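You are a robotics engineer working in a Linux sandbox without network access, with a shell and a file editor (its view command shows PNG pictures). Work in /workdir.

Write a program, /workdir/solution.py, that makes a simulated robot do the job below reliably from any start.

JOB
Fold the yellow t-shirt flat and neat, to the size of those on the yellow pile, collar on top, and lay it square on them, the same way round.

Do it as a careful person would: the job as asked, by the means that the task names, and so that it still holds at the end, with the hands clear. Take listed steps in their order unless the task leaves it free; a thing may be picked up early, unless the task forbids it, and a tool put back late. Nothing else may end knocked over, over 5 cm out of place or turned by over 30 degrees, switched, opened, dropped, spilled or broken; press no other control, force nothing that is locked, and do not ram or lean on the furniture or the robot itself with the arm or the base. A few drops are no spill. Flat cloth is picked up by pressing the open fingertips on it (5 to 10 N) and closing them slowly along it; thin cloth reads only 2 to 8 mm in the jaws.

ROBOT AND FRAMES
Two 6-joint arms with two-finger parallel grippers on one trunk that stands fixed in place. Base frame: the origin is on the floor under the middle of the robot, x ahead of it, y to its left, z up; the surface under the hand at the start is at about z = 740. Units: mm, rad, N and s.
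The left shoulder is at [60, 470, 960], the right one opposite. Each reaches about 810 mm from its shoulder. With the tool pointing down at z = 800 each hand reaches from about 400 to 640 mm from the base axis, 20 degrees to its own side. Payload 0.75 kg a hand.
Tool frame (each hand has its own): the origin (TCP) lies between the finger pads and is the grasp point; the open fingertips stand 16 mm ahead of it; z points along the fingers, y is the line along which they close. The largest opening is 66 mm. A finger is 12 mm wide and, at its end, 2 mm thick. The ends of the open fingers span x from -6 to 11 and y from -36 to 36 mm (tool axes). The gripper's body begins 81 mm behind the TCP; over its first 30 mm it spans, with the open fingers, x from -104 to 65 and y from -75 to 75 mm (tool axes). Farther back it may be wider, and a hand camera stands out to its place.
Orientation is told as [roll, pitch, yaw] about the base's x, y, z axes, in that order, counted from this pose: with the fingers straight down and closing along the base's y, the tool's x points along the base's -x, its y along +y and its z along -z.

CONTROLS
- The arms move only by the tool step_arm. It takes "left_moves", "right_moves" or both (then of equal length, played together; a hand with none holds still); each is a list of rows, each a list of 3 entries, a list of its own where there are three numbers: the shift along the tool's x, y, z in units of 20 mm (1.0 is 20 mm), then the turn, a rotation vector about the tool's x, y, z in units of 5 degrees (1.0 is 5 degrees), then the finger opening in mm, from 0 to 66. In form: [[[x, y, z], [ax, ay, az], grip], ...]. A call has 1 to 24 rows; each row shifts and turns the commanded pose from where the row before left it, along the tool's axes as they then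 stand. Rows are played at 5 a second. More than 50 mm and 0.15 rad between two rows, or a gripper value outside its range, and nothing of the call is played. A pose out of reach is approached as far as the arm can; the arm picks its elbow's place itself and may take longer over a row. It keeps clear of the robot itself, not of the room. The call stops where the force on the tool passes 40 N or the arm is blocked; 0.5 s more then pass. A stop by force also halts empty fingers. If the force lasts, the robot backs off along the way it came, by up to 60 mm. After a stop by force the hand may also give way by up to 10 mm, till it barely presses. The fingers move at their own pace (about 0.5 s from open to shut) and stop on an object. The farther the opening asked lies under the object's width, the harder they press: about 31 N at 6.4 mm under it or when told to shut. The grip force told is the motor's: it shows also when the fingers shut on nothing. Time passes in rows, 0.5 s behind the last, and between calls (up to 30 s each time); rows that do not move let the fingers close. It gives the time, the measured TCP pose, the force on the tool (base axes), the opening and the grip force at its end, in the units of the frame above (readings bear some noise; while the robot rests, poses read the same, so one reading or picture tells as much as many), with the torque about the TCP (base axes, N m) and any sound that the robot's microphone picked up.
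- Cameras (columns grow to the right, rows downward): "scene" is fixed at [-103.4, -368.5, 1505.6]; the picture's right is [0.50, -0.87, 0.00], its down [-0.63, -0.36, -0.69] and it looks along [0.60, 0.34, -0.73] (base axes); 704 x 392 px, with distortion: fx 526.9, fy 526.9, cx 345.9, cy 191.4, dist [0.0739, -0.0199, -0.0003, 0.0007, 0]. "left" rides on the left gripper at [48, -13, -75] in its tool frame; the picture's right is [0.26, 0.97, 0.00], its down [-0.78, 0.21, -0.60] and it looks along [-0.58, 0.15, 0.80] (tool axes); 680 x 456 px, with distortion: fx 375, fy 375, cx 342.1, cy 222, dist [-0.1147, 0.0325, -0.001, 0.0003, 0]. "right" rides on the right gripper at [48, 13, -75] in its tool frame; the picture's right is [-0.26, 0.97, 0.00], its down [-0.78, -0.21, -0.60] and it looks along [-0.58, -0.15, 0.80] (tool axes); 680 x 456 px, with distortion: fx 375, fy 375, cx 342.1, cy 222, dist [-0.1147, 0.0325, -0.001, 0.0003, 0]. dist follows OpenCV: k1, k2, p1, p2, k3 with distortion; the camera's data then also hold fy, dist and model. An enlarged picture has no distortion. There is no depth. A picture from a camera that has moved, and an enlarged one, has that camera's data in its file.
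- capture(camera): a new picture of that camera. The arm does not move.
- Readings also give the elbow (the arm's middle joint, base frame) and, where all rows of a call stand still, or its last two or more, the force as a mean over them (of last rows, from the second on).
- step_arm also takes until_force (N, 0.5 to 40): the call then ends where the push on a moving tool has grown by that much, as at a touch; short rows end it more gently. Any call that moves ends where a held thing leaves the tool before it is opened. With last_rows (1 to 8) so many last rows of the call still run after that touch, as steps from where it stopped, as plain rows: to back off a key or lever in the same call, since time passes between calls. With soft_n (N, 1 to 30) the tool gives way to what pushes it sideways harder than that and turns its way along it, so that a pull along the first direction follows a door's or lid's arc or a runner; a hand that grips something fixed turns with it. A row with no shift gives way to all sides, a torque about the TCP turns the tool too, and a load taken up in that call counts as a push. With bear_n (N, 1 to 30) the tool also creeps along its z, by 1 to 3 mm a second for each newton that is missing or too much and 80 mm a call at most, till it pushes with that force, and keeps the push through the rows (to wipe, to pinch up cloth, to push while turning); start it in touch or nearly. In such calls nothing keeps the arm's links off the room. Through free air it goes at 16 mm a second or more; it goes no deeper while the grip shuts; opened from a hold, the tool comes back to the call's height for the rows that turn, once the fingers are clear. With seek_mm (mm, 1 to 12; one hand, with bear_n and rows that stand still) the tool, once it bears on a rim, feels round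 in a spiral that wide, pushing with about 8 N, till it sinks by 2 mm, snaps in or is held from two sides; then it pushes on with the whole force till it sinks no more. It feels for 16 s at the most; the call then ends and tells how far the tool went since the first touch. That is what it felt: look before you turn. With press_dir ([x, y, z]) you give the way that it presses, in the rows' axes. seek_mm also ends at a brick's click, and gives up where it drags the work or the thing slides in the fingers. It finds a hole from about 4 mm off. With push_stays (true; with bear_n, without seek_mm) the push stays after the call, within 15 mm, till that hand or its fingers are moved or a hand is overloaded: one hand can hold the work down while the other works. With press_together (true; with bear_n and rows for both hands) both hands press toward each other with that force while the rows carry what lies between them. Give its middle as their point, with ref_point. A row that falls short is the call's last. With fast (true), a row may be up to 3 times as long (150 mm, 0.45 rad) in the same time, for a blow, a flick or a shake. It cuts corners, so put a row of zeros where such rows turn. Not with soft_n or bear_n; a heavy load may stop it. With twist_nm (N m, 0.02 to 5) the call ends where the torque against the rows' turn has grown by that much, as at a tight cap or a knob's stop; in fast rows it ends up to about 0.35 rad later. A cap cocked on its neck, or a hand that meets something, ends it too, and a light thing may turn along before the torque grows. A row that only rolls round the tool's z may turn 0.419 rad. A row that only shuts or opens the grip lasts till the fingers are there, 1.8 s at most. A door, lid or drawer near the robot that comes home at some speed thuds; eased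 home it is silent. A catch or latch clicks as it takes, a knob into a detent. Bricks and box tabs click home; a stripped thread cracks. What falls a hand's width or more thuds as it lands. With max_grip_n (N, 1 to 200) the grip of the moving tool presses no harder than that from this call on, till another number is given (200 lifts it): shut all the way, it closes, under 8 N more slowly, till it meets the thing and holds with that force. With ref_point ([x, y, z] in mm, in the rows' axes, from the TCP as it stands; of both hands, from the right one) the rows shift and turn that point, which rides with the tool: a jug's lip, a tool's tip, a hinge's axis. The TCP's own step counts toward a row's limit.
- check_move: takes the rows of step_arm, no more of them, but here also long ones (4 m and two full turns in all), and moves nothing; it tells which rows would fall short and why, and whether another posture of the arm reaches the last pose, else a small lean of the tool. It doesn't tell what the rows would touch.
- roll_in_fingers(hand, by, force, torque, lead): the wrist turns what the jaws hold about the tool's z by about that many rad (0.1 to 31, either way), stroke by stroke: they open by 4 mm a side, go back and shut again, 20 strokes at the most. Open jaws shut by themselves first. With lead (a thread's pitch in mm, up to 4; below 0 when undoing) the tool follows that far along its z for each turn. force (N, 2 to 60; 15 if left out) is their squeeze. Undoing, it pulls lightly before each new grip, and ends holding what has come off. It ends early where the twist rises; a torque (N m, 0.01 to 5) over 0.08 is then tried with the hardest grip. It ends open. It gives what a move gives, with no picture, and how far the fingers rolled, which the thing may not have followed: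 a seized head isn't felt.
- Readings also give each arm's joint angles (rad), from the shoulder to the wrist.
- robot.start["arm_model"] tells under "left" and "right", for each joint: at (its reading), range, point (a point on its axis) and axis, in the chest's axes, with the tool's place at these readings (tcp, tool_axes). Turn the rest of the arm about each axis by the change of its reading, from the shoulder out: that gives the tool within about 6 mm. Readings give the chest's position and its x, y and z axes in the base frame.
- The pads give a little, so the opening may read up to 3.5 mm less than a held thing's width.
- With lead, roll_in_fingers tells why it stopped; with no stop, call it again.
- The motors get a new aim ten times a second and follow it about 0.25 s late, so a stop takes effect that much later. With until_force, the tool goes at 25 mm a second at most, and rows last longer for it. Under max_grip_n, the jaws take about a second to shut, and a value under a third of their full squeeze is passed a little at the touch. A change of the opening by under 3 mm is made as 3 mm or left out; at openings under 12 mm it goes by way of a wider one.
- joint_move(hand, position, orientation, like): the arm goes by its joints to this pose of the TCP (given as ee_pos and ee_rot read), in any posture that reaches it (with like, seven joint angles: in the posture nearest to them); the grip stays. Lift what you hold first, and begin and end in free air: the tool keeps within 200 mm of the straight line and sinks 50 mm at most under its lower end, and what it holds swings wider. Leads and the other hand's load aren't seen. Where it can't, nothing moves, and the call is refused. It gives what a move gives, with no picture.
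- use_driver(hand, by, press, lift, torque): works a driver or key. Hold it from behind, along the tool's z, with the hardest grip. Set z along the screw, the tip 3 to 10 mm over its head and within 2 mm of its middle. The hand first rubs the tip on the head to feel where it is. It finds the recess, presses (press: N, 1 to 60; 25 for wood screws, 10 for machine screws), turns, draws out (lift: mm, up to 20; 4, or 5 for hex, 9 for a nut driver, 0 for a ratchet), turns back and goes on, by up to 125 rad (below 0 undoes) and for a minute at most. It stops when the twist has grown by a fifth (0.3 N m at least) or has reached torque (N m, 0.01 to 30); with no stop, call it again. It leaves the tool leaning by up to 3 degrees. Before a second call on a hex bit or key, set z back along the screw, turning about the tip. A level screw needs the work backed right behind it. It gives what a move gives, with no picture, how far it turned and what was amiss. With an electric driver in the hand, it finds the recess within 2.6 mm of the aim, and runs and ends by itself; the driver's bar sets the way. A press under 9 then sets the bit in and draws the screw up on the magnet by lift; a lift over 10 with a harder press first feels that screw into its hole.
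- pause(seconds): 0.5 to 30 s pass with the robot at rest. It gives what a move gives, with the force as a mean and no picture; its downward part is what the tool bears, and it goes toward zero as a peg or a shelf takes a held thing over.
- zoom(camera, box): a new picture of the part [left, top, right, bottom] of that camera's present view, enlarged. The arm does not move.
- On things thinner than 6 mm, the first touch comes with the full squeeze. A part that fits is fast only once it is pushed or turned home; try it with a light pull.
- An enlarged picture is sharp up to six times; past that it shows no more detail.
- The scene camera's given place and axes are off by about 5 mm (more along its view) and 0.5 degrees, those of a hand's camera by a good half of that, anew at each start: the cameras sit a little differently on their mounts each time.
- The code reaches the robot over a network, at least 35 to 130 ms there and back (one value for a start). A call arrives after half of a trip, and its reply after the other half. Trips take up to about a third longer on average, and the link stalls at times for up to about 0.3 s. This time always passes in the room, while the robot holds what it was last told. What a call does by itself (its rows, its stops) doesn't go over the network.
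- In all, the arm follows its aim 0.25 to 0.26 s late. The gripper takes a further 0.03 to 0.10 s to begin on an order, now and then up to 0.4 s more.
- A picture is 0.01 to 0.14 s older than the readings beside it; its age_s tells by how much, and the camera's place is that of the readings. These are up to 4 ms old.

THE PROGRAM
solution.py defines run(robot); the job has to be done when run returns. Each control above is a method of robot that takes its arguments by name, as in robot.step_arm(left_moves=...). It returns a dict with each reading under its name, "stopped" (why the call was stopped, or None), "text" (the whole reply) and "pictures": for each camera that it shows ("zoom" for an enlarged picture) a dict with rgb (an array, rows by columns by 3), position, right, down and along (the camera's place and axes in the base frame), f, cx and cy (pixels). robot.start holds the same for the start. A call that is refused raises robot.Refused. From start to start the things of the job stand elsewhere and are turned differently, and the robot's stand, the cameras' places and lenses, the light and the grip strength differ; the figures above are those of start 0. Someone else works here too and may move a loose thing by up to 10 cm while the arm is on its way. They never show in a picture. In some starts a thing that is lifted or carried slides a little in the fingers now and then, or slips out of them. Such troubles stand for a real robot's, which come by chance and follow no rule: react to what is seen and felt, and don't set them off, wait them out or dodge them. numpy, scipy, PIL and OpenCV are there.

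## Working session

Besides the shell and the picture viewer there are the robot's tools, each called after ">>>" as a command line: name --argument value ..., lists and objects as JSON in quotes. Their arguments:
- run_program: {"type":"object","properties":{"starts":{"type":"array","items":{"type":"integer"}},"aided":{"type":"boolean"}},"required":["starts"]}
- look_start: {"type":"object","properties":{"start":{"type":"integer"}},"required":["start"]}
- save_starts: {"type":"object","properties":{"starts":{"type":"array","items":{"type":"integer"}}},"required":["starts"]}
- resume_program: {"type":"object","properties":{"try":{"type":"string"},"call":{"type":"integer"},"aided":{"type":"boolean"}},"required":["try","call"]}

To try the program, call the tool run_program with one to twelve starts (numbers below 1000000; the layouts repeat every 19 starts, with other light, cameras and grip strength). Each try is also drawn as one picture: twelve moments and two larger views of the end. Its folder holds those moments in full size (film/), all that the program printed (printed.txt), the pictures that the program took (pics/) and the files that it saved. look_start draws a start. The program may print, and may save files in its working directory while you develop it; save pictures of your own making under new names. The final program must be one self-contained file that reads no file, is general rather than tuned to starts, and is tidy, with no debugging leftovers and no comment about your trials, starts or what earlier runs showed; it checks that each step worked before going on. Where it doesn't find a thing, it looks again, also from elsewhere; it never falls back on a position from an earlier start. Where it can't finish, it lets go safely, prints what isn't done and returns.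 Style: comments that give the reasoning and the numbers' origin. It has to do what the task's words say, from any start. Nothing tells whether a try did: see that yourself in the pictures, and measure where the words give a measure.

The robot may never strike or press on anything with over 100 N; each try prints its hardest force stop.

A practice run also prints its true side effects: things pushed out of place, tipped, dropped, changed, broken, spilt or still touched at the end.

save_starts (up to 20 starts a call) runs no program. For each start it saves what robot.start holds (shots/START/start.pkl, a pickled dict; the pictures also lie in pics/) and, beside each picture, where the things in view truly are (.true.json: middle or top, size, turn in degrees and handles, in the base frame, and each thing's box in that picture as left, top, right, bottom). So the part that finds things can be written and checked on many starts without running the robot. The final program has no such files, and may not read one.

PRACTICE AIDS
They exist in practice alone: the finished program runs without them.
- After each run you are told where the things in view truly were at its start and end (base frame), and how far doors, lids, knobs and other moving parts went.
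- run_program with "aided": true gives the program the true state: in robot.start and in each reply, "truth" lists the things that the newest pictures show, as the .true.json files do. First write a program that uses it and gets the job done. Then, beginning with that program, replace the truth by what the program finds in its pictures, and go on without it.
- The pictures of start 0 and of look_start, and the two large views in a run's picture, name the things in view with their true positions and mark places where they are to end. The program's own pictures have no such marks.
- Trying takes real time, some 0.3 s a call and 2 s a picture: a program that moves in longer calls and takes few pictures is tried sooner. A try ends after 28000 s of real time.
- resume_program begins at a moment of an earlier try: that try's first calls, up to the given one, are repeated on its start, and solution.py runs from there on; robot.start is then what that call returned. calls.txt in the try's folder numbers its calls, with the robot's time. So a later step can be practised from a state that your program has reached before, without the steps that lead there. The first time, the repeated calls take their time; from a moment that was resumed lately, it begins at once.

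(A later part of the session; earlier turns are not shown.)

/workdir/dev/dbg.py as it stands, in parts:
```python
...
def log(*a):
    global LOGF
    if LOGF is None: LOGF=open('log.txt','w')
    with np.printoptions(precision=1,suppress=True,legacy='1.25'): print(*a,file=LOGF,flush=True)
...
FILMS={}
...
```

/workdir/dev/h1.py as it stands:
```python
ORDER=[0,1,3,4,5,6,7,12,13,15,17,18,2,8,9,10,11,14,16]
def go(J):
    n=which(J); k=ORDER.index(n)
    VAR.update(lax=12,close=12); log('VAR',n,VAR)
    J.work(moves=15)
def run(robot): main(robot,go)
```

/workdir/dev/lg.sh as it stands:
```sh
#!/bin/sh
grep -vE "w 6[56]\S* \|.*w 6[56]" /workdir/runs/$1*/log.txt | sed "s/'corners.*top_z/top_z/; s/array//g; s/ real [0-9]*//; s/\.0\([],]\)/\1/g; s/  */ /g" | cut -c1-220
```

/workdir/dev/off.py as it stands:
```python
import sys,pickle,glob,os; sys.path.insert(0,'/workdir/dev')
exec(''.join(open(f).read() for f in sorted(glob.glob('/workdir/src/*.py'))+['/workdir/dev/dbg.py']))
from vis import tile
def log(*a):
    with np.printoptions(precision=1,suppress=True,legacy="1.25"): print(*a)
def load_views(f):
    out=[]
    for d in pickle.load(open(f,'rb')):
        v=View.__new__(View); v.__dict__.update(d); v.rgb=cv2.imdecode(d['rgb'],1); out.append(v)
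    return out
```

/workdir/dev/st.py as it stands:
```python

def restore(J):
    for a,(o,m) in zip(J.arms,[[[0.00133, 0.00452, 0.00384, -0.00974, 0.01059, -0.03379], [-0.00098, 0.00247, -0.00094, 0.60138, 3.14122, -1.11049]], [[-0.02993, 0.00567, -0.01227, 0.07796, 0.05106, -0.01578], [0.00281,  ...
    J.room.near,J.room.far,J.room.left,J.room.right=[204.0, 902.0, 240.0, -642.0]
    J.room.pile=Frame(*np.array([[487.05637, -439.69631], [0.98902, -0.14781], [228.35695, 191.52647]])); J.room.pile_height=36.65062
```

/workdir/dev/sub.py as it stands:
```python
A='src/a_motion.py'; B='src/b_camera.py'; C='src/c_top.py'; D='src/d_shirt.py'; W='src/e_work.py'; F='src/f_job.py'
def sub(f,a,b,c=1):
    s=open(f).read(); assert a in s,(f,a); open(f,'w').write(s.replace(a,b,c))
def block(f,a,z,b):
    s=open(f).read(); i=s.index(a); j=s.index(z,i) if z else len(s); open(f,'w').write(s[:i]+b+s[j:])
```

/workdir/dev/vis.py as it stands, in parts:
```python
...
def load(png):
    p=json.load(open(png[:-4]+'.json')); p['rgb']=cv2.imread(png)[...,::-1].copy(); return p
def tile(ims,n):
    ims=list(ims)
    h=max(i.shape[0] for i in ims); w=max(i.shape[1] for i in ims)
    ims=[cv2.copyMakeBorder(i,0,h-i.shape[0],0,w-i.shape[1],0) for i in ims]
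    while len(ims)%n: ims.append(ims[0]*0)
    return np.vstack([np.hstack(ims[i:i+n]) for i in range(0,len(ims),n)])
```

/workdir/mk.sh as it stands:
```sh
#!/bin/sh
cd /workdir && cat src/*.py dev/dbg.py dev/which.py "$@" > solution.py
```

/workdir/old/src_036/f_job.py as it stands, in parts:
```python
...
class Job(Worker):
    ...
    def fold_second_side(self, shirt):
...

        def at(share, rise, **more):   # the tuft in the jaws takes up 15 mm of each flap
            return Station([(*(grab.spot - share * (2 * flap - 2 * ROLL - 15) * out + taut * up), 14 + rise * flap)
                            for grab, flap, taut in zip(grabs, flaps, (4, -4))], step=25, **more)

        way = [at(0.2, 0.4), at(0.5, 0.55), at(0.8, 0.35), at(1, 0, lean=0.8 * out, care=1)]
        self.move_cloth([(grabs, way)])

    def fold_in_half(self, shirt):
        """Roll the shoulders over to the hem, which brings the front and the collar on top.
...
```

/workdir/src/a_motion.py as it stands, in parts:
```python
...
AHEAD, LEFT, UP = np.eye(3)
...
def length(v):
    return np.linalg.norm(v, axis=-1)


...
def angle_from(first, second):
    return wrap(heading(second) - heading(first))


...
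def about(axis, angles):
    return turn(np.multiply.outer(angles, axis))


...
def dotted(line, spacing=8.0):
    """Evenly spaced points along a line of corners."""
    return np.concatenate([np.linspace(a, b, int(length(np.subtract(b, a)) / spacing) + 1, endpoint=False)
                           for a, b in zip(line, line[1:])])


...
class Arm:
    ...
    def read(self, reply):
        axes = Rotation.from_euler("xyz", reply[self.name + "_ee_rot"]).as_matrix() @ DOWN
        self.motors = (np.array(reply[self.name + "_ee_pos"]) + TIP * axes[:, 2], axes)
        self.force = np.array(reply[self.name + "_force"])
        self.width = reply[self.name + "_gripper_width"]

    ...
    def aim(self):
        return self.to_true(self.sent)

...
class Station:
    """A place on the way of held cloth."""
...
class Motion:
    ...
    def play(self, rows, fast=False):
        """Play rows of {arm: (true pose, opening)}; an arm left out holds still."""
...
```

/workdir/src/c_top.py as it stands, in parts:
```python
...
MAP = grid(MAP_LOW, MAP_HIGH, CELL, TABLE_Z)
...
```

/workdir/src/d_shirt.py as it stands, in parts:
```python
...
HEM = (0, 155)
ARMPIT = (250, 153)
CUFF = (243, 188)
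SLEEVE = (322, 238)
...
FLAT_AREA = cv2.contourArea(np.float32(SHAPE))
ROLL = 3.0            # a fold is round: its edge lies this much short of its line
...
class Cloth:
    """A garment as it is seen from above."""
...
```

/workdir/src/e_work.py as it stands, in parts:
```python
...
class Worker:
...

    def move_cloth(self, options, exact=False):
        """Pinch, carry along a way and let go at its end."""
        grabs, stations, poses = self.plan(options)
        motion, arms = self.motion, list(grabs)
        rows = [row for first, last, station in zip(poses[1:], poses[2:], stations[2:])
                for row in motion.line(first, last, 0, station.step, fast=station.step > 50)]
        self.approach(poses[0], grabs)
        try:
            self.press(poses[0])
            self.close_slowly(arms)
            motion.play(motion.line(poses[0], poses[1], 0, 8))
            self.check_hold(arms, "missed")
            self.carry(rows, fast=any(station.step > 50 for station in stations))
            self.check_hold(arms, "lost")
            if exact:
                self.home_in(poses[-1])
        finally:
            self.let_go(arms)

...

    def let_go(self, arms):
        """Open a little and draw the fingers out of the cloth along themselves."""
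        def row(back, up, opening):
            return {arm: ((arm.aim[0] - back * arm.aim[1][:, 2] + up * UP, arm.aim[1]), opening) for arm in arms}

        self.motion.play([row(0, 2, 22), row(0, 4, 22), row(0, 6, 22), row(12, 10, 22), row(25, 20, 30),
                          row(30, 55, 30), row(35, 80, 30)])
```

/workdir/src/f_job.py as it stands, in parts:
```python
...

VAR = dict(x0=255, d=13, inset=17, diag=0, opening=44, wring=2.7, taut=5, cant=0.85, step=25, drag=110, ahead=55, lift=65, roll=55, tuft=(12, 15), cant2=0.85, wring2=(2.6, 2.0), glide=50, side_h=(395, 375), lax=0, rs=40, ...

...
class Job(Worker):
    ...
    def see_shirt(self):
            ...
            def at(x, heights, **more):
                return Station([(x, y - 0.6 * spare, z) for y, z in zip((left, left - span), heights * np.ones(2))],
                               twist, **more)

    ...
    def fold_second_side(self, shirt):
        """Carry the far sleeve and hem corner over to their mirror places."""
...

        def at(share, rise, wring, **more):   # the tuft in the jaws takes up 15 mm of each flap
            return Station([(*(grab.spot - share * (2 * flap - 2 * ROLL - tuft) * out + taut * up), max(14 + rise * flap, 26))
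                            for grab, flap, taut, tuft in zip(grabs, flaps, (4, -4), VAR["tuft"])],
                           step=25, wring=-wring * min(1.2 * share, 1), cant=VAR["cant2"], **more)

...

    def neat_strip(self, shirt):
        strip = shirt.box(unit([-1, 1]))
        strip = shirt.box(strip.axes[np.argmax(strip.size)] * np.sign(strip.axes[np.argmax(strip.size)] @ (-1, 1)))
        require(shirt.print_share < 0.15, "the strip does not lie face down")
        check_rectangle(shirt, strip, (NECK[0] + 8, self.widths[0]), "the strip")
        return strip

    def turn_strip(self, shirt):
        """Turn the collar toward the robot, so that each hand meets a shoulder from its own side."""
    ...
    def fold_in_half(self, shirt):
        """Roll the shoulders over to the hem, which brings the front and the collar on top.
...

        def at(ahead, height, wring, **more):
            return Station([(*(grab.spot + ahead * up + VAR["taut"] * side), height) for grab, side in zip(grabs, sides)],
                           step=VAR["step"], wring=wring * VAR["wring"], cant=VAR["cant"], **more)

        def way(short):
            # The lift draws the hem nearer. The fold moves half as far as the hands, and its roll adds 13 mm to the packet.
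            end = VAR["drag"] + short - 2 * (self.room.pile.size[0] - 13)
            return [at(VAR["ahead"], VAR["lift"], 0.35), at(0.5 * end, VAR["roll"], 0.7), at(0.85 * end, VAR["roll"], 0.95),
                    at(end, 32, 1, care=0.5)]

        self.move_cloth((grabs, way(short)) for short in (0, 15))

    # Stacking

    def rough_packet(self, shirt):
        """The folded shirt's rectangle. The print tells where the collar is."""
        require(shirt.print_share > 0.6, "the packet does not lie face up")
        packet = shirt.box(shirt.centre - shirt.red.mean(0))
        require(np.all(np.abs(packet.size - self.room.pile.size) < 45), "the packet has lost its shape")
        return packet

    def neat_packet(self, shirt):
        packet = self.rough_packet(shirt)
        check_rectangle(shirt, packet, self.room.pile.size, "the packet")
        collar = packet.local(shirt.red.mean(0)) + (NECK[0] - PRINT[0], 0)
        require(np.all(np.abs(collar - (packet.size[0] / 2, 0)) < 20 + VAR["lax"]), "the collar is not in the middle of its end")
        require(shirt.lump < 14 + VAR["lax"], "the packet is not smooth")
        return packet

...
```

```bash
cd /workdir; dev/lg.sh 040 | grep -E "LOOK|TRUTH|RECT|>|Err|INTERR"; cat > dev/film.py <<'EOF'
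import sys,glob; sys.path.insert(0,'/workdir/dev')
from vis import *
r=glob.glob('/workdir/runs/%s*'%sys.argv[1])[0]
ims=[cv2.resize(cv2.imread(f)[130:390,270:590],(400,325),interpolation=cv2.INTER_CUBIC) for f in sorted(glob.glob(r+'/snap*.jpg'))]
for f in sorted(glob.glob(r+'/top*.jpg')):
    box=(slice(130,455),slice(120,520)) if 'half' in f else (slice(250,640),slice(90,570)) if 'strip' in f else None
    if box: ims+=[cv2.resize(cv2.imread(g)[box],(400,325)) for g in (f,r+'/rel'+f.split('/top')[-1][:2]+'.jpg')]
cv2.imwrite('/workdir/pics/a.jpg',tile(ims[-15:]+[ims[0]*0]*(-len(ims[-15:])%5),5),[1,90])
EOF
python3 dev/film.py 040
```

```text
LOOK 1 start area 0.79 print 0.00 H [-8.6 3. 5.4 10. 15.9] call 7 middle [391.6 -12.4]
TRUTH start {'centre': [382, 0, 745], top_z': 761, 'own_corners': [[489, -229, 744], [323, -225, 748], [419, 109, 750], [592, 109, 744]], 'lies_open': 0.73, 'neck': [347, 196, 742]}
LOOK 2 strip area 0.52 print 0.00 H [ 2.9 8.9 14.3 19. 23.2] call 32 middle [356.6 -25. ]
TRUTH strip {'centre': [362, -8, 749], top_z': 772, 'own_corners': [[421, -230, 760], [336, -227, 747], [430, 92, 749], [314, 106, 760]], 'lies_open': 0.49, 'neck': [369, 186, 742]}
 RECT the strip [361.3 -23. ] 89.0 [440.4 184.3] bulges [ 2. 11.5 12.5] fill 0.89 lump 9.1 print 
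LOOK 3 turned area 0.51 print 0.00 H [ 4.1 10.7 14.3 17.1 22.7] call 51 middle [472.5 -7.8]
TRUTH turned {'centre': [464, -5, 748], top_z': 767, 'own_corners': [[684, 35, 762], [678, -26, 747], [363, 64, 746], [350, -55, 753]], 'lies_open': 0.48, 'neck': [271, 2, 742]}
 RECT the strip [473.2 -3.6] 178.0 [439.9 181.7] bulges [ 2.3 12.1 11.1] fill 0.88 lump 9.1 print 
LOOK 4 half area 0.29 print 0.91 H [14.6 19.8 27. 33.3 42.5] call 80 middle [524.1 -13.5]
TRUTH half {'centre': [521, -7, 755], top_z': 787, 'own_corners': [[614, 35, 757], [601, -52, 746], [568, 48, 765], [532, 4, 749]], 'lies_open': 0.27, 'neck': [630, -4, 755]}
 RECT the packet [526.3 -12.1] -5.0 [231.5 196.1] bulges [9.3 4.3 3.4] fill 0.87 lump 15.1 print [-142. -9.8]
```

View /workdir/pics/a.jpg

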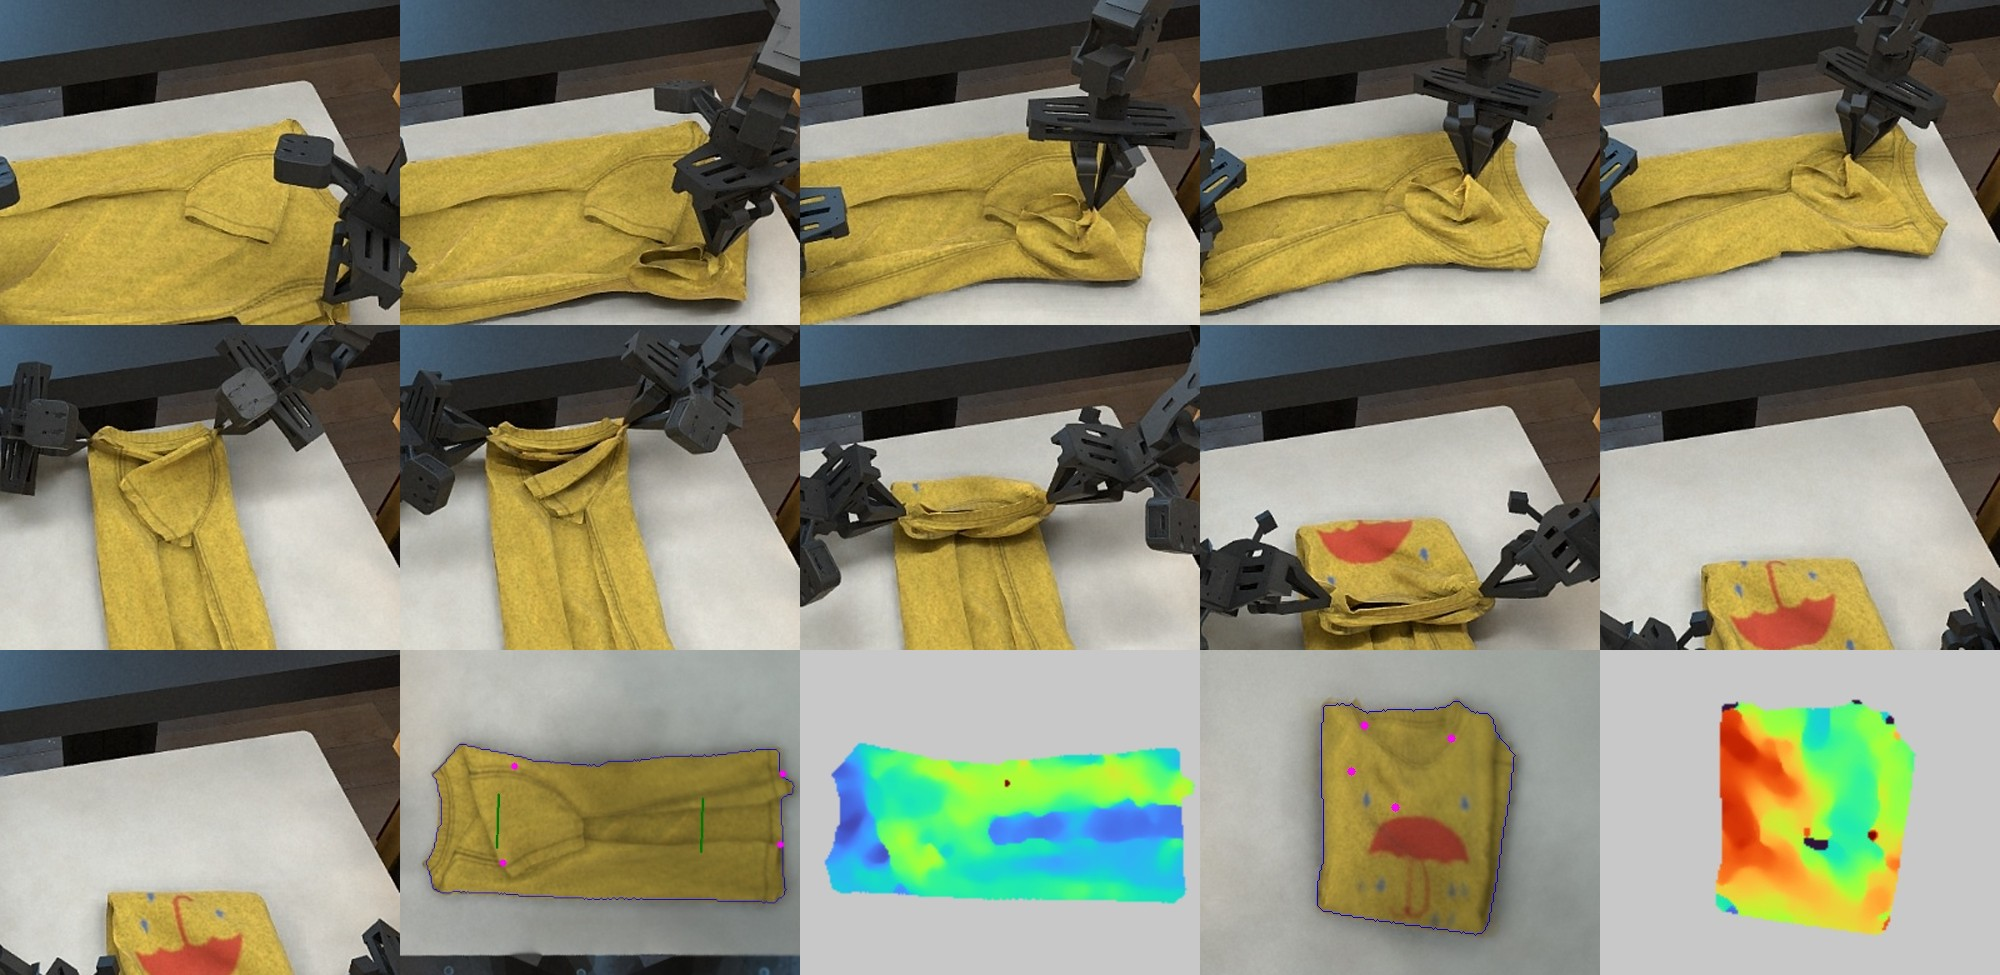

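```bash
cd /workdir && cat > /tmp/e.py <<'EOF'
exec(open('dev/sub.py').read())
block(F,"        def at(share, rise, wring, **more):","    def neat_strip",'''        def at(share, rise, **more):   # the tuft in the jaws takes up 15 mm of each flap
            return Station([(*(grab.spot - share * (2 * flap - 2 * ROLL - tuft) * out - 4 * up), 14 + rise * flap)
                            for grab, flap, tuft in zip(grabs, flaps, VAR["tuft"])], step=25, **more)

        way = [at(0.2, 0.4), at(0.5, 0.55), at(0.8, 0.35), at(1, 0, lean=0.8 * out, care=1)]
        self.move_cloth([(grabs, way)], comb=-VAR["comb"] * out)

''')
sub(W,"def move_cloth(self, options, exact=False):","def move_cloth(self, options, exact=False, comb=(0, 0)):")
sub(W,"            self.let_go(arms)","            self.let_go(arms, np.append(comb, 0))")
block(W,"    def let_go",None,'''    def let_go(self, arms, comb):
        """Open a little, comb the tuft flat along a vector, and draw the fingers out along themselves."""
        def row(share, back, up, opening):
            return {arm: ((arm.aim[0] + share * comb - back * arm.aim[1][:, 2] + up * UP, arm.aim[1]), opening)
                    for arm in arms}

        rows = [row(0, 0, up, 22) for up in (1, 2, 3)]
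        rows += [row(share, 0, 0, 22) for share in (0.3, 0.65, 1) if comb.any()]
        self.motion.play(rows + [row(1, 12, 10, 22), row(1, 25, 20, 30), row(1, 30, 55, 30), row(1, 35, 80, 30)])
''')
sub(F,"cant2=0.85, wring2=(2.6, 2.0),","comb=40,")
sub(F,"tuft=(12, 15)","tuft=(15, 15)")
EOF
python3 /tmp/e.py; cat > dev/x1.py <<'EOF'
def go(J):
    VAR.update(lax=12,d=18,inset=70,opening=50,ahead=40,lift=70,roll=65,drag=175,wring=2.9); FILMS['fold_in_half']=3
    J.fold_second_side(J.see_shirt())
    J.turn_strip(J.see_shirt())
    J.fold_in_half(J.see_shirt()); J.neat_packet(J.see_shirt())
EOF
./mk.sh dev/st.py dev/h1.py dev/x1.py
```

```text
(no output)
```

>>> resume_program --try "036_start17" --call 127 --aided true

```text
start 17: the program ran to its end; ended at 263 s after 77 calls; force stops 0; side effects: none; picture: runs/041_start17/film.png
truly, at the start (base frame, mm): yellow t-shirt middle [407.0, -105.0, 762.0], its own corners (two of the hem, then the upper outer ends) [[354.0, -121.0, 743.0], [412.0, -100.0, 742.0], [430.0, -172.0, 741.0], [382.0, 15.0, 742.0]], the middle of its top edge [458.0, -78.0, 742.0], 22% lying open; folded yellow t-shirt middle [495.0, -438.0, 771.0], turned -99.0 degrees; folded yellow t-shirt middle [492.0, -451.0, 750.0], turned -102.0 degrees
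truly, at the end (base frame, mm): yellow t-shirt middle [528.0, -3.0, 758.0], its own corners (two of the hem, then the upper outer ends) [[599.0, 18.0, 749.0], [604.0, -32.0, 747.0], [548.0, 10.0, 748.0], [502.0, 48.0, 762.0]], the middle of its top edge [607.0, -14.0, 757.0], 25% lying open
```

```bash
cd /workdir; dev/lg.sh 041 | grep -E "LOOK|TRUTH|RECT|>|Err|INTERR|rows 8 "; python3 dev/film.py 041
```

```text
LOOK 1 start area 0.79 print 0.00 H [ 2.2 3.3 6.6 9.9 16.2] call 7 middle [391.7 -12.6]
TRUTH start {'centre': [382, 0, 745], top_z': 761, 'own_corners': [[489, -229, 744], [323, -225, 748], [419, 109, 750], [592, 109, 744]], 'lies_open': 0.73, 'neck': [347, 196, 742]}
 #14 rows 8 t 187.1 | l at [575 93 742] err [ 0 -4 14] F [ 4 -3 4] w 2.5 | r at [ 483 -213 741] err [ 1 12 13] F [-2 0 9] w 4.7
LOOK 2 strip area 0.53 print 0.00 H [ 2.9 8.7 12.9 16.1 21.3] call 24 middle [358.7 -16.1]
TRUTH strip {'centre': [365, -3, 747], top_z': 770, 'own_corners': [[389, -225, 750], [334, -226, 747], [436, 103, 749], [330, 110, 765]], 'lies_open': 0.5, 'neck': [369, 192, 742]}
 RECT the strip [359.9 -16.3] 88.0 [437.7 180.8] bulges [4. 6.4 6.8] fill 0.92 lump 9.0 print 
LOOK 3 turned area 0.53 print 0.00 H [ 3.2 9.1 12. 14.8 18.8] call 43 middle [470.8 -3.1]
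TRUTH turned {'centre': [462, 0, 747], top_z': 764, 'own_corners': [[677, 23, 750], [683, -24, 747], [355, 66, 746], [347, -46, 750]], 'lies_open': 0.49, 'neck': [267, -3, 742]}
 RECT the strip [470.6 -2.6] 180.0 [436.2 178.2] bulges [3.7 4.1 6.5] fill 0.93 lump 7.1 print 
 #49 rows 8 t 237.5 | l at [336 66 743] err [ 3 -5 13] F [ 2 -2 6] w 3.4 | r at [330 -68 746] err [ 1 9 10] F [0 0 4] w 6.5
LOOK 4 half area 0.26 print 0.60 H [14.8 27.5 33.4 40.7 48.2] call 77 middle [529.4 -6.3]
TRUTH half {'centre': [528, -3, 758], top_z': 797, 'own_corners': [[599, 18, 749], [604, -32, 747], [548, 10, 748], [502, 48, 762]], 'lies_open': 0.25, 'neck': [607, -14, 757]}
 RECT the packet [535.6 -3.2] -3.0 [221.2 188.7] bulges [9.4 4.3 3. ] fill 0.84 lump 15.4 print [-129.7 -11.3]
```

View /workdir/pics/a.jpg

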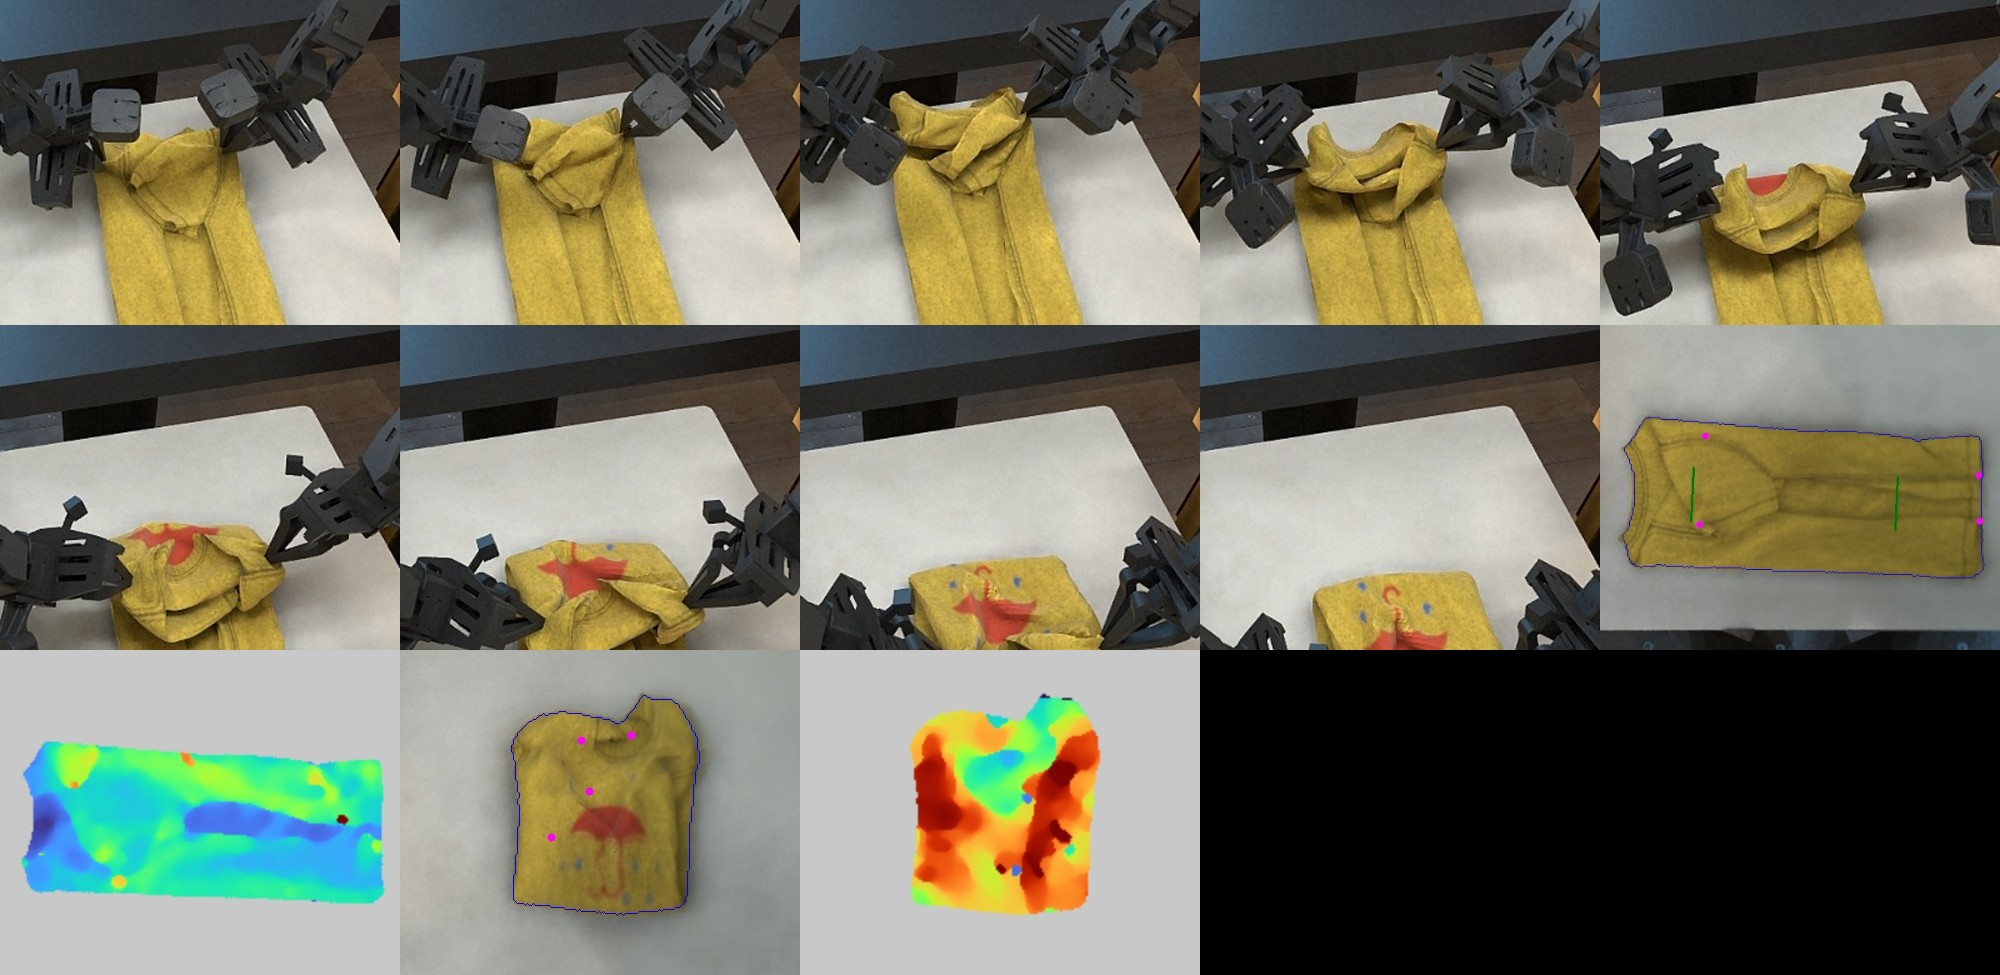

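```bash
cd /workdir && sed -n '168,172p' runs/041_start17/calls.txt | cut -c1-100; cat > dev/x1.py <<'EOF'
def go(J):
    VAR.update(lax=12,d=14,inset=11,diag=1.3,opening=36,ahead=55,lift=80,roll=75,drag=125,wring=2.5,w=(0.15,0.6,0.9)); FILMS['fold_in_half']=4
    J.fold_in_half(J.see_shirt()); J.neat_packet(J.see_shirt())
EOF
sed -i 's/VAR\["lift"\], 0.35), at(0.5 \* end, VAR\["roll"\], 0.7), at(0.85 \* end, VAR\["roll"\], 0.95)/VAR["lift"], VAR["w"][0]), at(0.5 * end, VAR["roll"], VAR["w"][1]), at(0.85 * end, min(VAR["roll"], 110), VAR["w"][2])/; s/comb=40,/comb=40, w=(0.15, 0.6, 0.9),/' src/f_job.py; ./mk.sh dev/st.py dev/h1.py dev/x1.py
```

```text
168 225.8 s capture
169 226.0 s capture
170 226.3 s capture
171 231.8 s step_arm
172 232.8 s step_arm
```

>>> resume_program --try "041_start17" --call 170 --aided true

```text
start 17: the program ran to its end; ended at 262 s after 35 calls; force stops 0; side effects: none; picture: runs/042_start17/film.png
truly, at the start (base frame, mm): yellow t-shirt middle [407.0, -105.0, 762.0], its own corners (two of the hem, then the upper outer ends) [[354.0, -121.0, 743.0], [412.0, -100.0, 742.0], [430.0, -172.0, 741.0], [382.0, 15.0, 742.0]], the middle of its top edge [458.0, -78.0, 742.0], 22% lying open; folded yellow t-shirt middle [495.0, -438.0, 771.0], turned -99.0 degrees; folded yellow t-shirt middle [492.0, -451.0, 750.0], turned -102.0 degrees
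truly, at the end (base frame, mm): yellow t-shirt middle [494.0, 3.0, 755.0], its own corners (two of the hem, then the upper outer ends) [[600.0, 27.0, 750.0], [608.0, -22.0, 747.0], [525.0, 48.0, 766.0], [467.0, 14.0, 745.0]], the middle of its top edge [589.0, -9.0, 750.0], 27% lying open
```

```bash
cd /workdir; dev/lg.sh 042 | grep -E "LOOK 2|RECT|>|Err|INTERR|rows 8 |plan"; python3 dev/film.py 042
```

```text
 RECT the strip [470.1 -3.6] 180.0 [433.1 180.2] bulges [6.6 4.2 4.5] fill 0.92 lump 8.5 print 
 plan cost 1.62 cpu 1.3 [('l', 'off', 0, 'z0', ([-0.4, -0.3]), 'z1', ([ 0.3, -0.6])), ('r', 'off', 0, 'z0', ([-0.4, 0.3]), 'z1', ([0.2, 0.8]))] to [[585, 77, 32], [577, -81, 32]]
 #14 rows 8 t 242.8 | l at [283 69 744] err [ 6 -8 15] F [ 5 -4 8] w 3.7 | r at [274 -69 742] err [ 6 9 13] F [1 2 5] w 3.7
LOOK 2 half area 0.28 print 0.93 H [ 9.9 15.5 25.5 33.4 43.6] call 35 middle [501.2 -2.3]
 RECT the packet [500. -4.] 0.0 [216. 192.] bulges [2. 8. 2.] fill 0.93 lump 19.7 print [-154.1 -7.1]
```

View /workdir/pics/a.jpg

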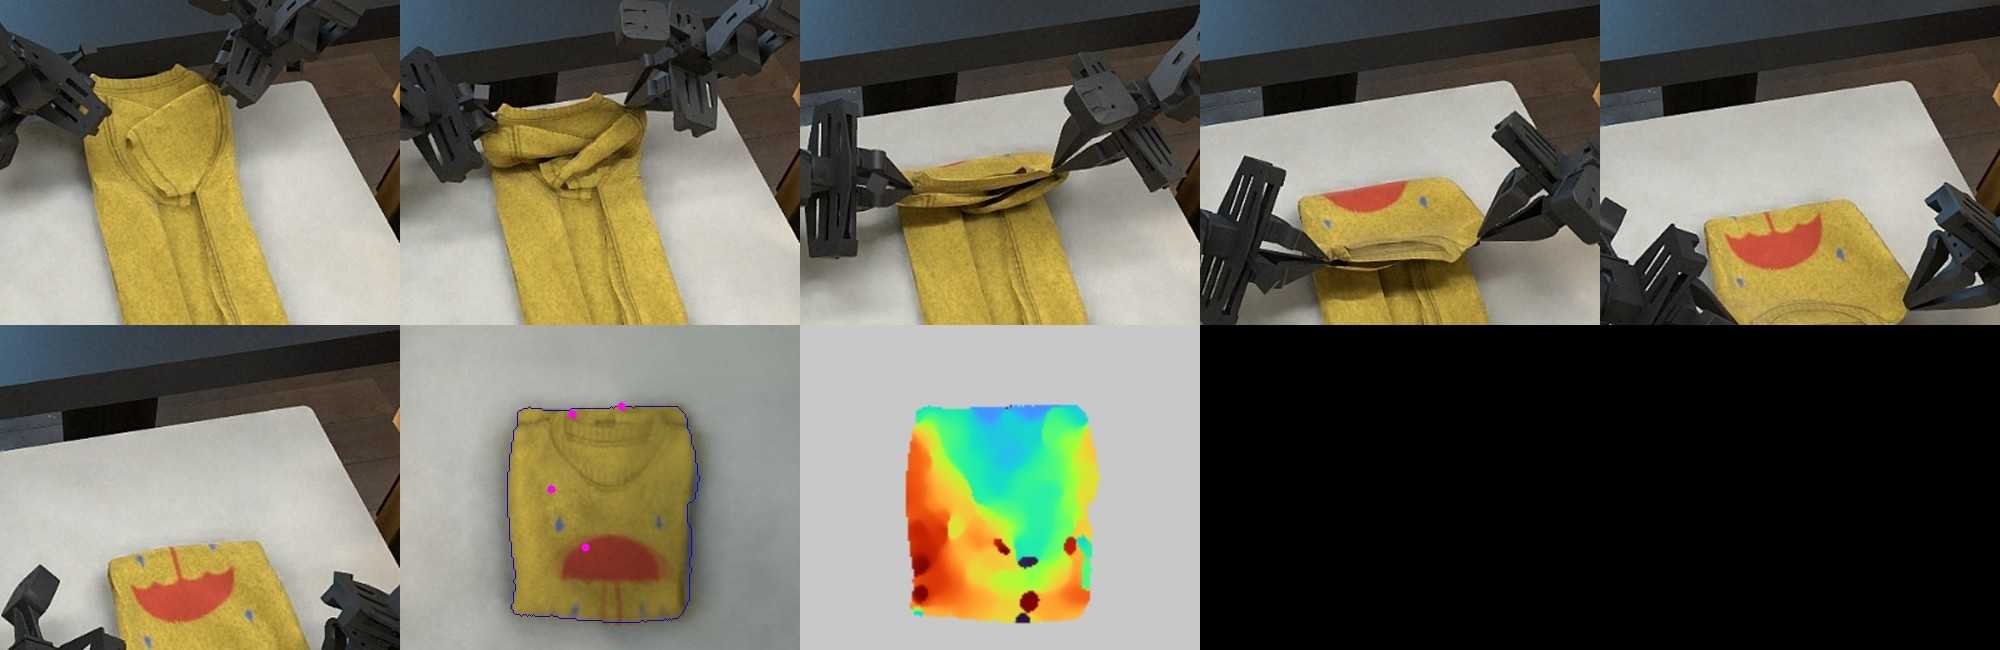

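```bash
cd /workdir && cat > /tmp/e.py <<'EOF'
exec(open('dev/sub.py').read())
block(F,"        def at(ahead, height, wring, **more):","    # Stacking",'''        def at(ahead, aside, height, wring, step):
            twist = aside / 200
            middle = (grabs[0].spot + grabs[1].spot) / 2
            ends = np.array([(*(grab.spot - middle + VAR["taut"] * side), 0) for grab, side in zip(grabs, sides)])
            tips = ends @ about(UP, twist).T + (*(middle + ahead * up + aside * sides[0]), 0)
            tips[:, 2] = height
            return Station(tips, twist, care=0.3, step=step, wring=wring * VAR["wring"], cant=VAR["cant"])

        def way(short):
            # The lift draws the hem nearer. The fold moves half as far as the hands, and its roll adds 13 mm to the packet.
            end = VAR["drag"] + short - 2 * (self.room.pile.size[0] - 13)
            return [at(share * end, *more) for share, *more in VAR["path"]]

        self.move_cloth((grabs, way(short)) for short in (0, 15))

''')
sub(F,"d=13, inset=17, diag=0, opening=44, wring=2.7, taut=5, cant=0.85, step=25, drag=110, ahead=55, lift=65, roll=55,","d=14, inset=11, diag=1.3, opening=36, wring=2.5, taut=5, cant=0.85, drag=100, path=[(-0.16, 0, 80, 0.15, 25), (0.5, 0, 75, 0.6, 25), (0.85, 0, 75, 0.9, 25), (1, 0, 32, 1, 25)],")
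sub(F," w=(0.15, 0.6, 0.9),","")
EOF
python3 /tmp/e.py; cat > dev/x1.py <<'EOF'
def go(J):
    VAR.update(lax=12,path=[(-0.16,0,80,0.15,25),(0.3,-30,85,0.45,30),(0.8,-55,70,0.85,30),(0.97,15,42,1,20),(1,0,32,1,20)])
    J.fold_in_half(J.see_shirt()); J.neat_packet(J.see_shirt())
EOF
./mk.sh dev/st.py dev/h1.py dev/x1.py
```

```text
(no output)
```

>>> resume_program --try "041_start17" --call 170 --aided true

```text
start 17: the program ran to its end; ended at 262 s after 25 calls; force stops 0; side effects: none; picture: runs/043_start17/film.png
truly, at the start (base frame, mm): yellow t-shirt middle [407.0, -105.0, 762.0], its own corners (two of the hem, then the upper outer ends) [[354.0, -121.0, 743.0], [412.0, -100.0, 742.0], [430.0, -172.0, 741.0], [382.0, 15.0, 742.0]], the middle of its top edge [458.0, -78.0, 742.0], 22% lying open; folded yellow t-shirt middle [495.0, -438.0, 771.0], turned -99.0 degrees; folded yellow t-shirt middle [492.0, -451.0, 750.0], turned -102.0 degrees
truly, at the end (base frame, mm): yellow t-shirt middle [510.0, -1.0, 754.0], its own corners (two of the hem, then the upper outer ends) [[603.0, 33.0, 749.0], [611.0, -26.0, 747.0], [546.0, 46.0, 756.0], [511.0, -17.0, 745.0]], the middle of its top edge [616.0, -8.0, 748.0], 26% lying open
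```

```bash
cd /workdir && cat > dev/x1.py <<'EOF'
def go(J):
    VAR.update(lax=12,path=[(-0.16,0,80,0.3,25),(0.4,0,110,0.53,150),(0.95,0,55,0.76,150),(1,0,32,1,25)])
    J.fold_in_half(J.see_shirt()); J.neat_packet(J.see_shirt())
EOF
./mk.sh dev/st.py dev/h1.py dev/x1.py
```

```text
(no output)
```

>>> resume_program --try "041_start17" --call 170 --aided true

```text
start 17: the program ran to its end; ended at 257 s after 24 calls; force stops 0; side effects: none; picture: runs/044_start17/film.png
truly, at the start (base frame, mm): yellow t-shirt middle [407.0, -105.0, 762.0], its own corners (two of the hem, then the upper outer ends) [[354.0, -121.0, 743.0], [412.0, -100.0, 742.0], [430.0, -172.0, 741.0], [382.0, 15.0, 742.0]], the middle of its top edge [458.0, -78.0, 742.0], 22% lying open; folded yellow t-shirt middle [495.0, -438.0, 771.0], turned -99.0 degrees; folded yellow t-shirt middle [492.0, -451.0, 750.0], turned -102.0 degrees
truly, at the end (base frame, mm): yellow t-shirt middle [506.0, 2.0, 755.0], its own corners (two of the hem, then the upper outer ends) [[595.0, 31.0, 749.0], [603.0, -19.0, 746.0], [538.0, 28.0, 763.0], [494.0, 16.0, 745.0]], the middle of its top edge [613.0, -10.0, 745.0], 27% lying open
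```

```bash
cd /workdir; for r in 043 044; do dev/lg.sh $r | grep -E "LOOK 2|RECT the p|>|Err|INTERR|rows (8|1.|2.) "; done; cat > dev/pk.py <<'EOF'
import sys,glob,re,os; sys.path.insert(0,'/workdir/dev')
from vis import *
# pk.py 'runglob,...' tag cell cols : crops with their height maps
ims=[]; cell=int(sys.argv[3]); n=int(sys.argv[4]); mm=int(sys.argv[5]) if len(sys.argv)>5 else 290
for r in sum([sorted(glob.glob('/workdir/runs/%s*'%a),key=lambda r:(len(r),r)) for a in sys.argv[1].split(',')],[]):
    t=open(r+'/log.txt').read(); ms=list(re.finditer(r'LOOK (\d+) (%s) area.*middle \[ *(\S+) +([-\d.]+)'%sys.argv[2].replace('last',r'\w+'),t))
    for m in ms[-1:] if sys.argv[2]=='last' else ms:
        k=int(m[1]); c=(319-float(m[4]),819-float(m[3]))
        for f in (glob.glob(f'{r}/top{k:02d}*')[0],f'{r}/rel{k:02d}.jpg'):
            ims.append(cv2.putText(cv2.resize(cv2.getRectSubPix(cv2.imread(f),(mm,mm),c),(cell,cell),interpolation=cv2.INTER_AREA),os.path.basename(r).replace('_start',':')+':%d'%k,(3,13),0,0.45,(0,0,255),1))
cv2.imwrite('/workdir/pics/a.jpg',tile(ims+[ims[0]*0]*(-len(ims)%n),n),[1,90])
EOF
python3 dev/pk.py 042,043,044 half 290 6
```

```text
 #8 rows 16 t 237.5 | l at [283 71 833] err [ 4 -3 10] F [1 0 3] w 36.0 | r at [272 -71 832] err [ 2 4 10] F [0 1 3] w 35.6
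 #14 rows 8 t 243.8 | l at [281 71 744] err [ 5 -6 12] F [ 4 -3 7] w 3.7 | r at [273 -70 742] err [ 4 8 13] F [0 0 7] w 3.7
 #16 rows 24 t 250.3 | l at [568 28 817] err [-42 -49 45] F [ 2 -2 1] w 2.8 | r at [ 524 -119 817] err [-81 -40 43] F [-6 -2 2] w 3.1
LOOK 2 half area 0.28 print 0.99 H [ 9.8 15.8 23.5 29.3 36.7] call 25 middle [514. -5.4]
 RECT the packet [516.9 -5.8] 1.0 [220. 191.1] bulges [2.9 3.3 1.3] fill 0.91 lump 14.7 print [-145.6 -9.5]
 #8 rows 16 t 236.8 | l at [283 71 832] err [ 4 -3 9] F [1 0 3] w 36.0 | r at [273 -71 833] err [ 2 4 10] F [1 1 3] w 35.6
 #14 rows 8 t 243.0 | l at [281 71 744] err [ 6 -6 12] F [ 3 -3 6] w 4.3 | r at [273 -69 742] err [ 4 9 13] F [3 2 6] w 3.7
 #16 rows 16 t 248.3 | l at [606 76 781] err [-4 -1 9] F [-5 4 4] w 2.2 | r at [599 -76 783] err [-3 6 11] F [-5 -2 4] w 3.1
LOOK 2 half area 0.28 print 0.94 H [11.4 17.8 28.5 33.5 41. ] call 24 middle [511.1 -5.2]
 RECT the packet [513.5 -5.3] -2.0 [220.7 193.5] bulges [1.4 4.5 0.8] fill 0.91 lump 13.2 print [-143.5 -8.5]
```

View /workdir/pics/a.jpg

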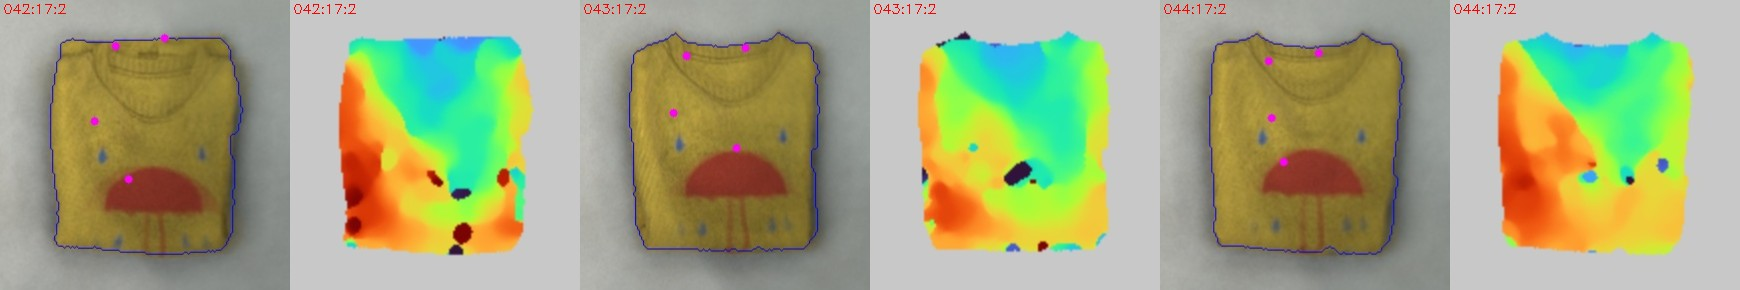

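```bash
cd /workdir && cat > dev/x1.py <<'EOF'
def go(J):
    VAR.update(lax=12,taut=3,path=[(-0.16,0,80,0.15,25),(0.25,-40,85,0.45,30),(0.68,-80,62,0.8,30),(0.93,35,42,1,25),(1,0,32,1,20)])
    J.fold_in_half(J.see_shirt()); J.neat_packet(J.see_shirt())
EOF
./mk.sh dev/st.py dev/h1.py dev/x1.py; cat > dev/evside.py <<'EOF'
exec(open('/workdir/dev/off.py').read())
D=pickle.load(open('/workdir/dev/c2.pkl','rb')); N=MAP.shape[0]*MAP.shape[1]
un=lambda b:np.unpackbits(b)[:N].reshape(MAP.shape[:2])>0
def hinged(template,a,b,p,q):
    z=lambda v:np.asarray(v,float)@(1,1j)
    w=z(p)+(z(template)-z(a))*(z(q)-z(p))/(z(b)-z(a)); return np.stack([w.real,w.imag],-1)
def flanks(C):
    out=[]
    for S,H in itertools.permutations(C.tips(),2):
        if not 280<length(S-H)<385: continue
        for A in C.edge[(abs(length(C.edge-H)-245)<35)&(abs(length(C.edge-S)-108)<30)][::3]:
            for side in (1,-1):
                m=lambda pts:np.array(pts)*(1,side)
                body=hinged(m(dotted([ARMPIT,HEM,(0,70)])),m(ARMPIT),m(HEM),A,H)
                arm=hinged(m(dotted([ARMPIT,CUFF,SLEEVE,(360,173)],5)),m(ARMPIT),m(SLEEVE),A,S)
                f=lambda p:np.mean(1/(1+(C.near_edge.query(p)[0]/10)**2))
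                bend=side*angle_from(A-H,S-A)-0.87
                sc=f(body)*f(arm)*np.exp(-((length(A-H)-248)/70)**2-((length(A-S)-110)/60)**2-(bend/1.5)**2)
                out.append((sc,S,H,side))
    return sorted(out,key=lambda o:-o[0])
if __name__=='__main__':
  rows=[]
  for k,d in D.items():
    if d['truth'] is None or d['tag'] in('strip','half','start'): continue
    m=un(d['mask']); C=Cloth(m,un(d['red']),np.zeros(m.shape)); T=np.array(d['truth'])[:,:2]
    err=lambda S,H:min(max(length(S-T[a]),length(H-T[b])) for a,b in((2,1),(3,0)))
    F=flanks(C); poss=min([err(S,H) for S,H in itertools.permutations(C.tips(),2)],default=99)
    rows.append((F[0][0] if F else 0,err(*F[0][1:3]) if F else 999,poss,k,d['tag'],C.area/FLAT_AREA))
  for tag in('drag','ends','side','first'):
    print(tag,' '.join('%.2f%s'%(r[0],'+' if r[1]<28 else '[%d:%d/%s e%d%s a%.1f]'%(r[3][1],r[3][2],r[3][0][1:],r[1],'*' if r[2]<28 else '',r[5])) for r in sorted(rows,key=lambda r:-r[0]) if r[4]==tag and (r[0]>0.25 or r[2]<28)),'\n')
EOF
(python3 dev/evside.py > /tmp/evside.txt 2>&1 &)
```

```text
(no output)
```

>>> resume_program --try "041_start17" --call 170 --aided true

```text
start 17: the program ran to its end; ended at 263 s after 25 calls; force stops 0; side effects: none; picture: runs/045_start17/film.png
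truly, at the start (base frame, mm): yellow t-shirt middle [407.0, -105.0, 762.0], its own corners (two of the hem, then the upper outer ends) [[354.0, -121.0, 743.0], [412.0, -100.0, 742.0], [430.0, -172.0, 741.0], [382.0, 15.0, 742.0]], the middle of its top edge [458.0, -78.0, 742.0], 22% lying open; folded yellow t-shirt middle [495.0, -438.0, 771.0], turned -99.0 degrees; folded yellow t-shirt middle [492.0, -451.0, 750.0], turned -102.0 degrees
truly, at the end (base frame, mm): yellow t-shirt middle [510.0, -1.0, 755.0], its own corners (two of the hem, then the upper outer ends) [[604.0, 40.0, 749.0], [611.0, -24.0, 747.0], [546.0, 45.0, 769.0], [482.0, 10.0, 746.0]], the middle of its top edge [616.0, -8.0, 748.0], 26% lying open
```

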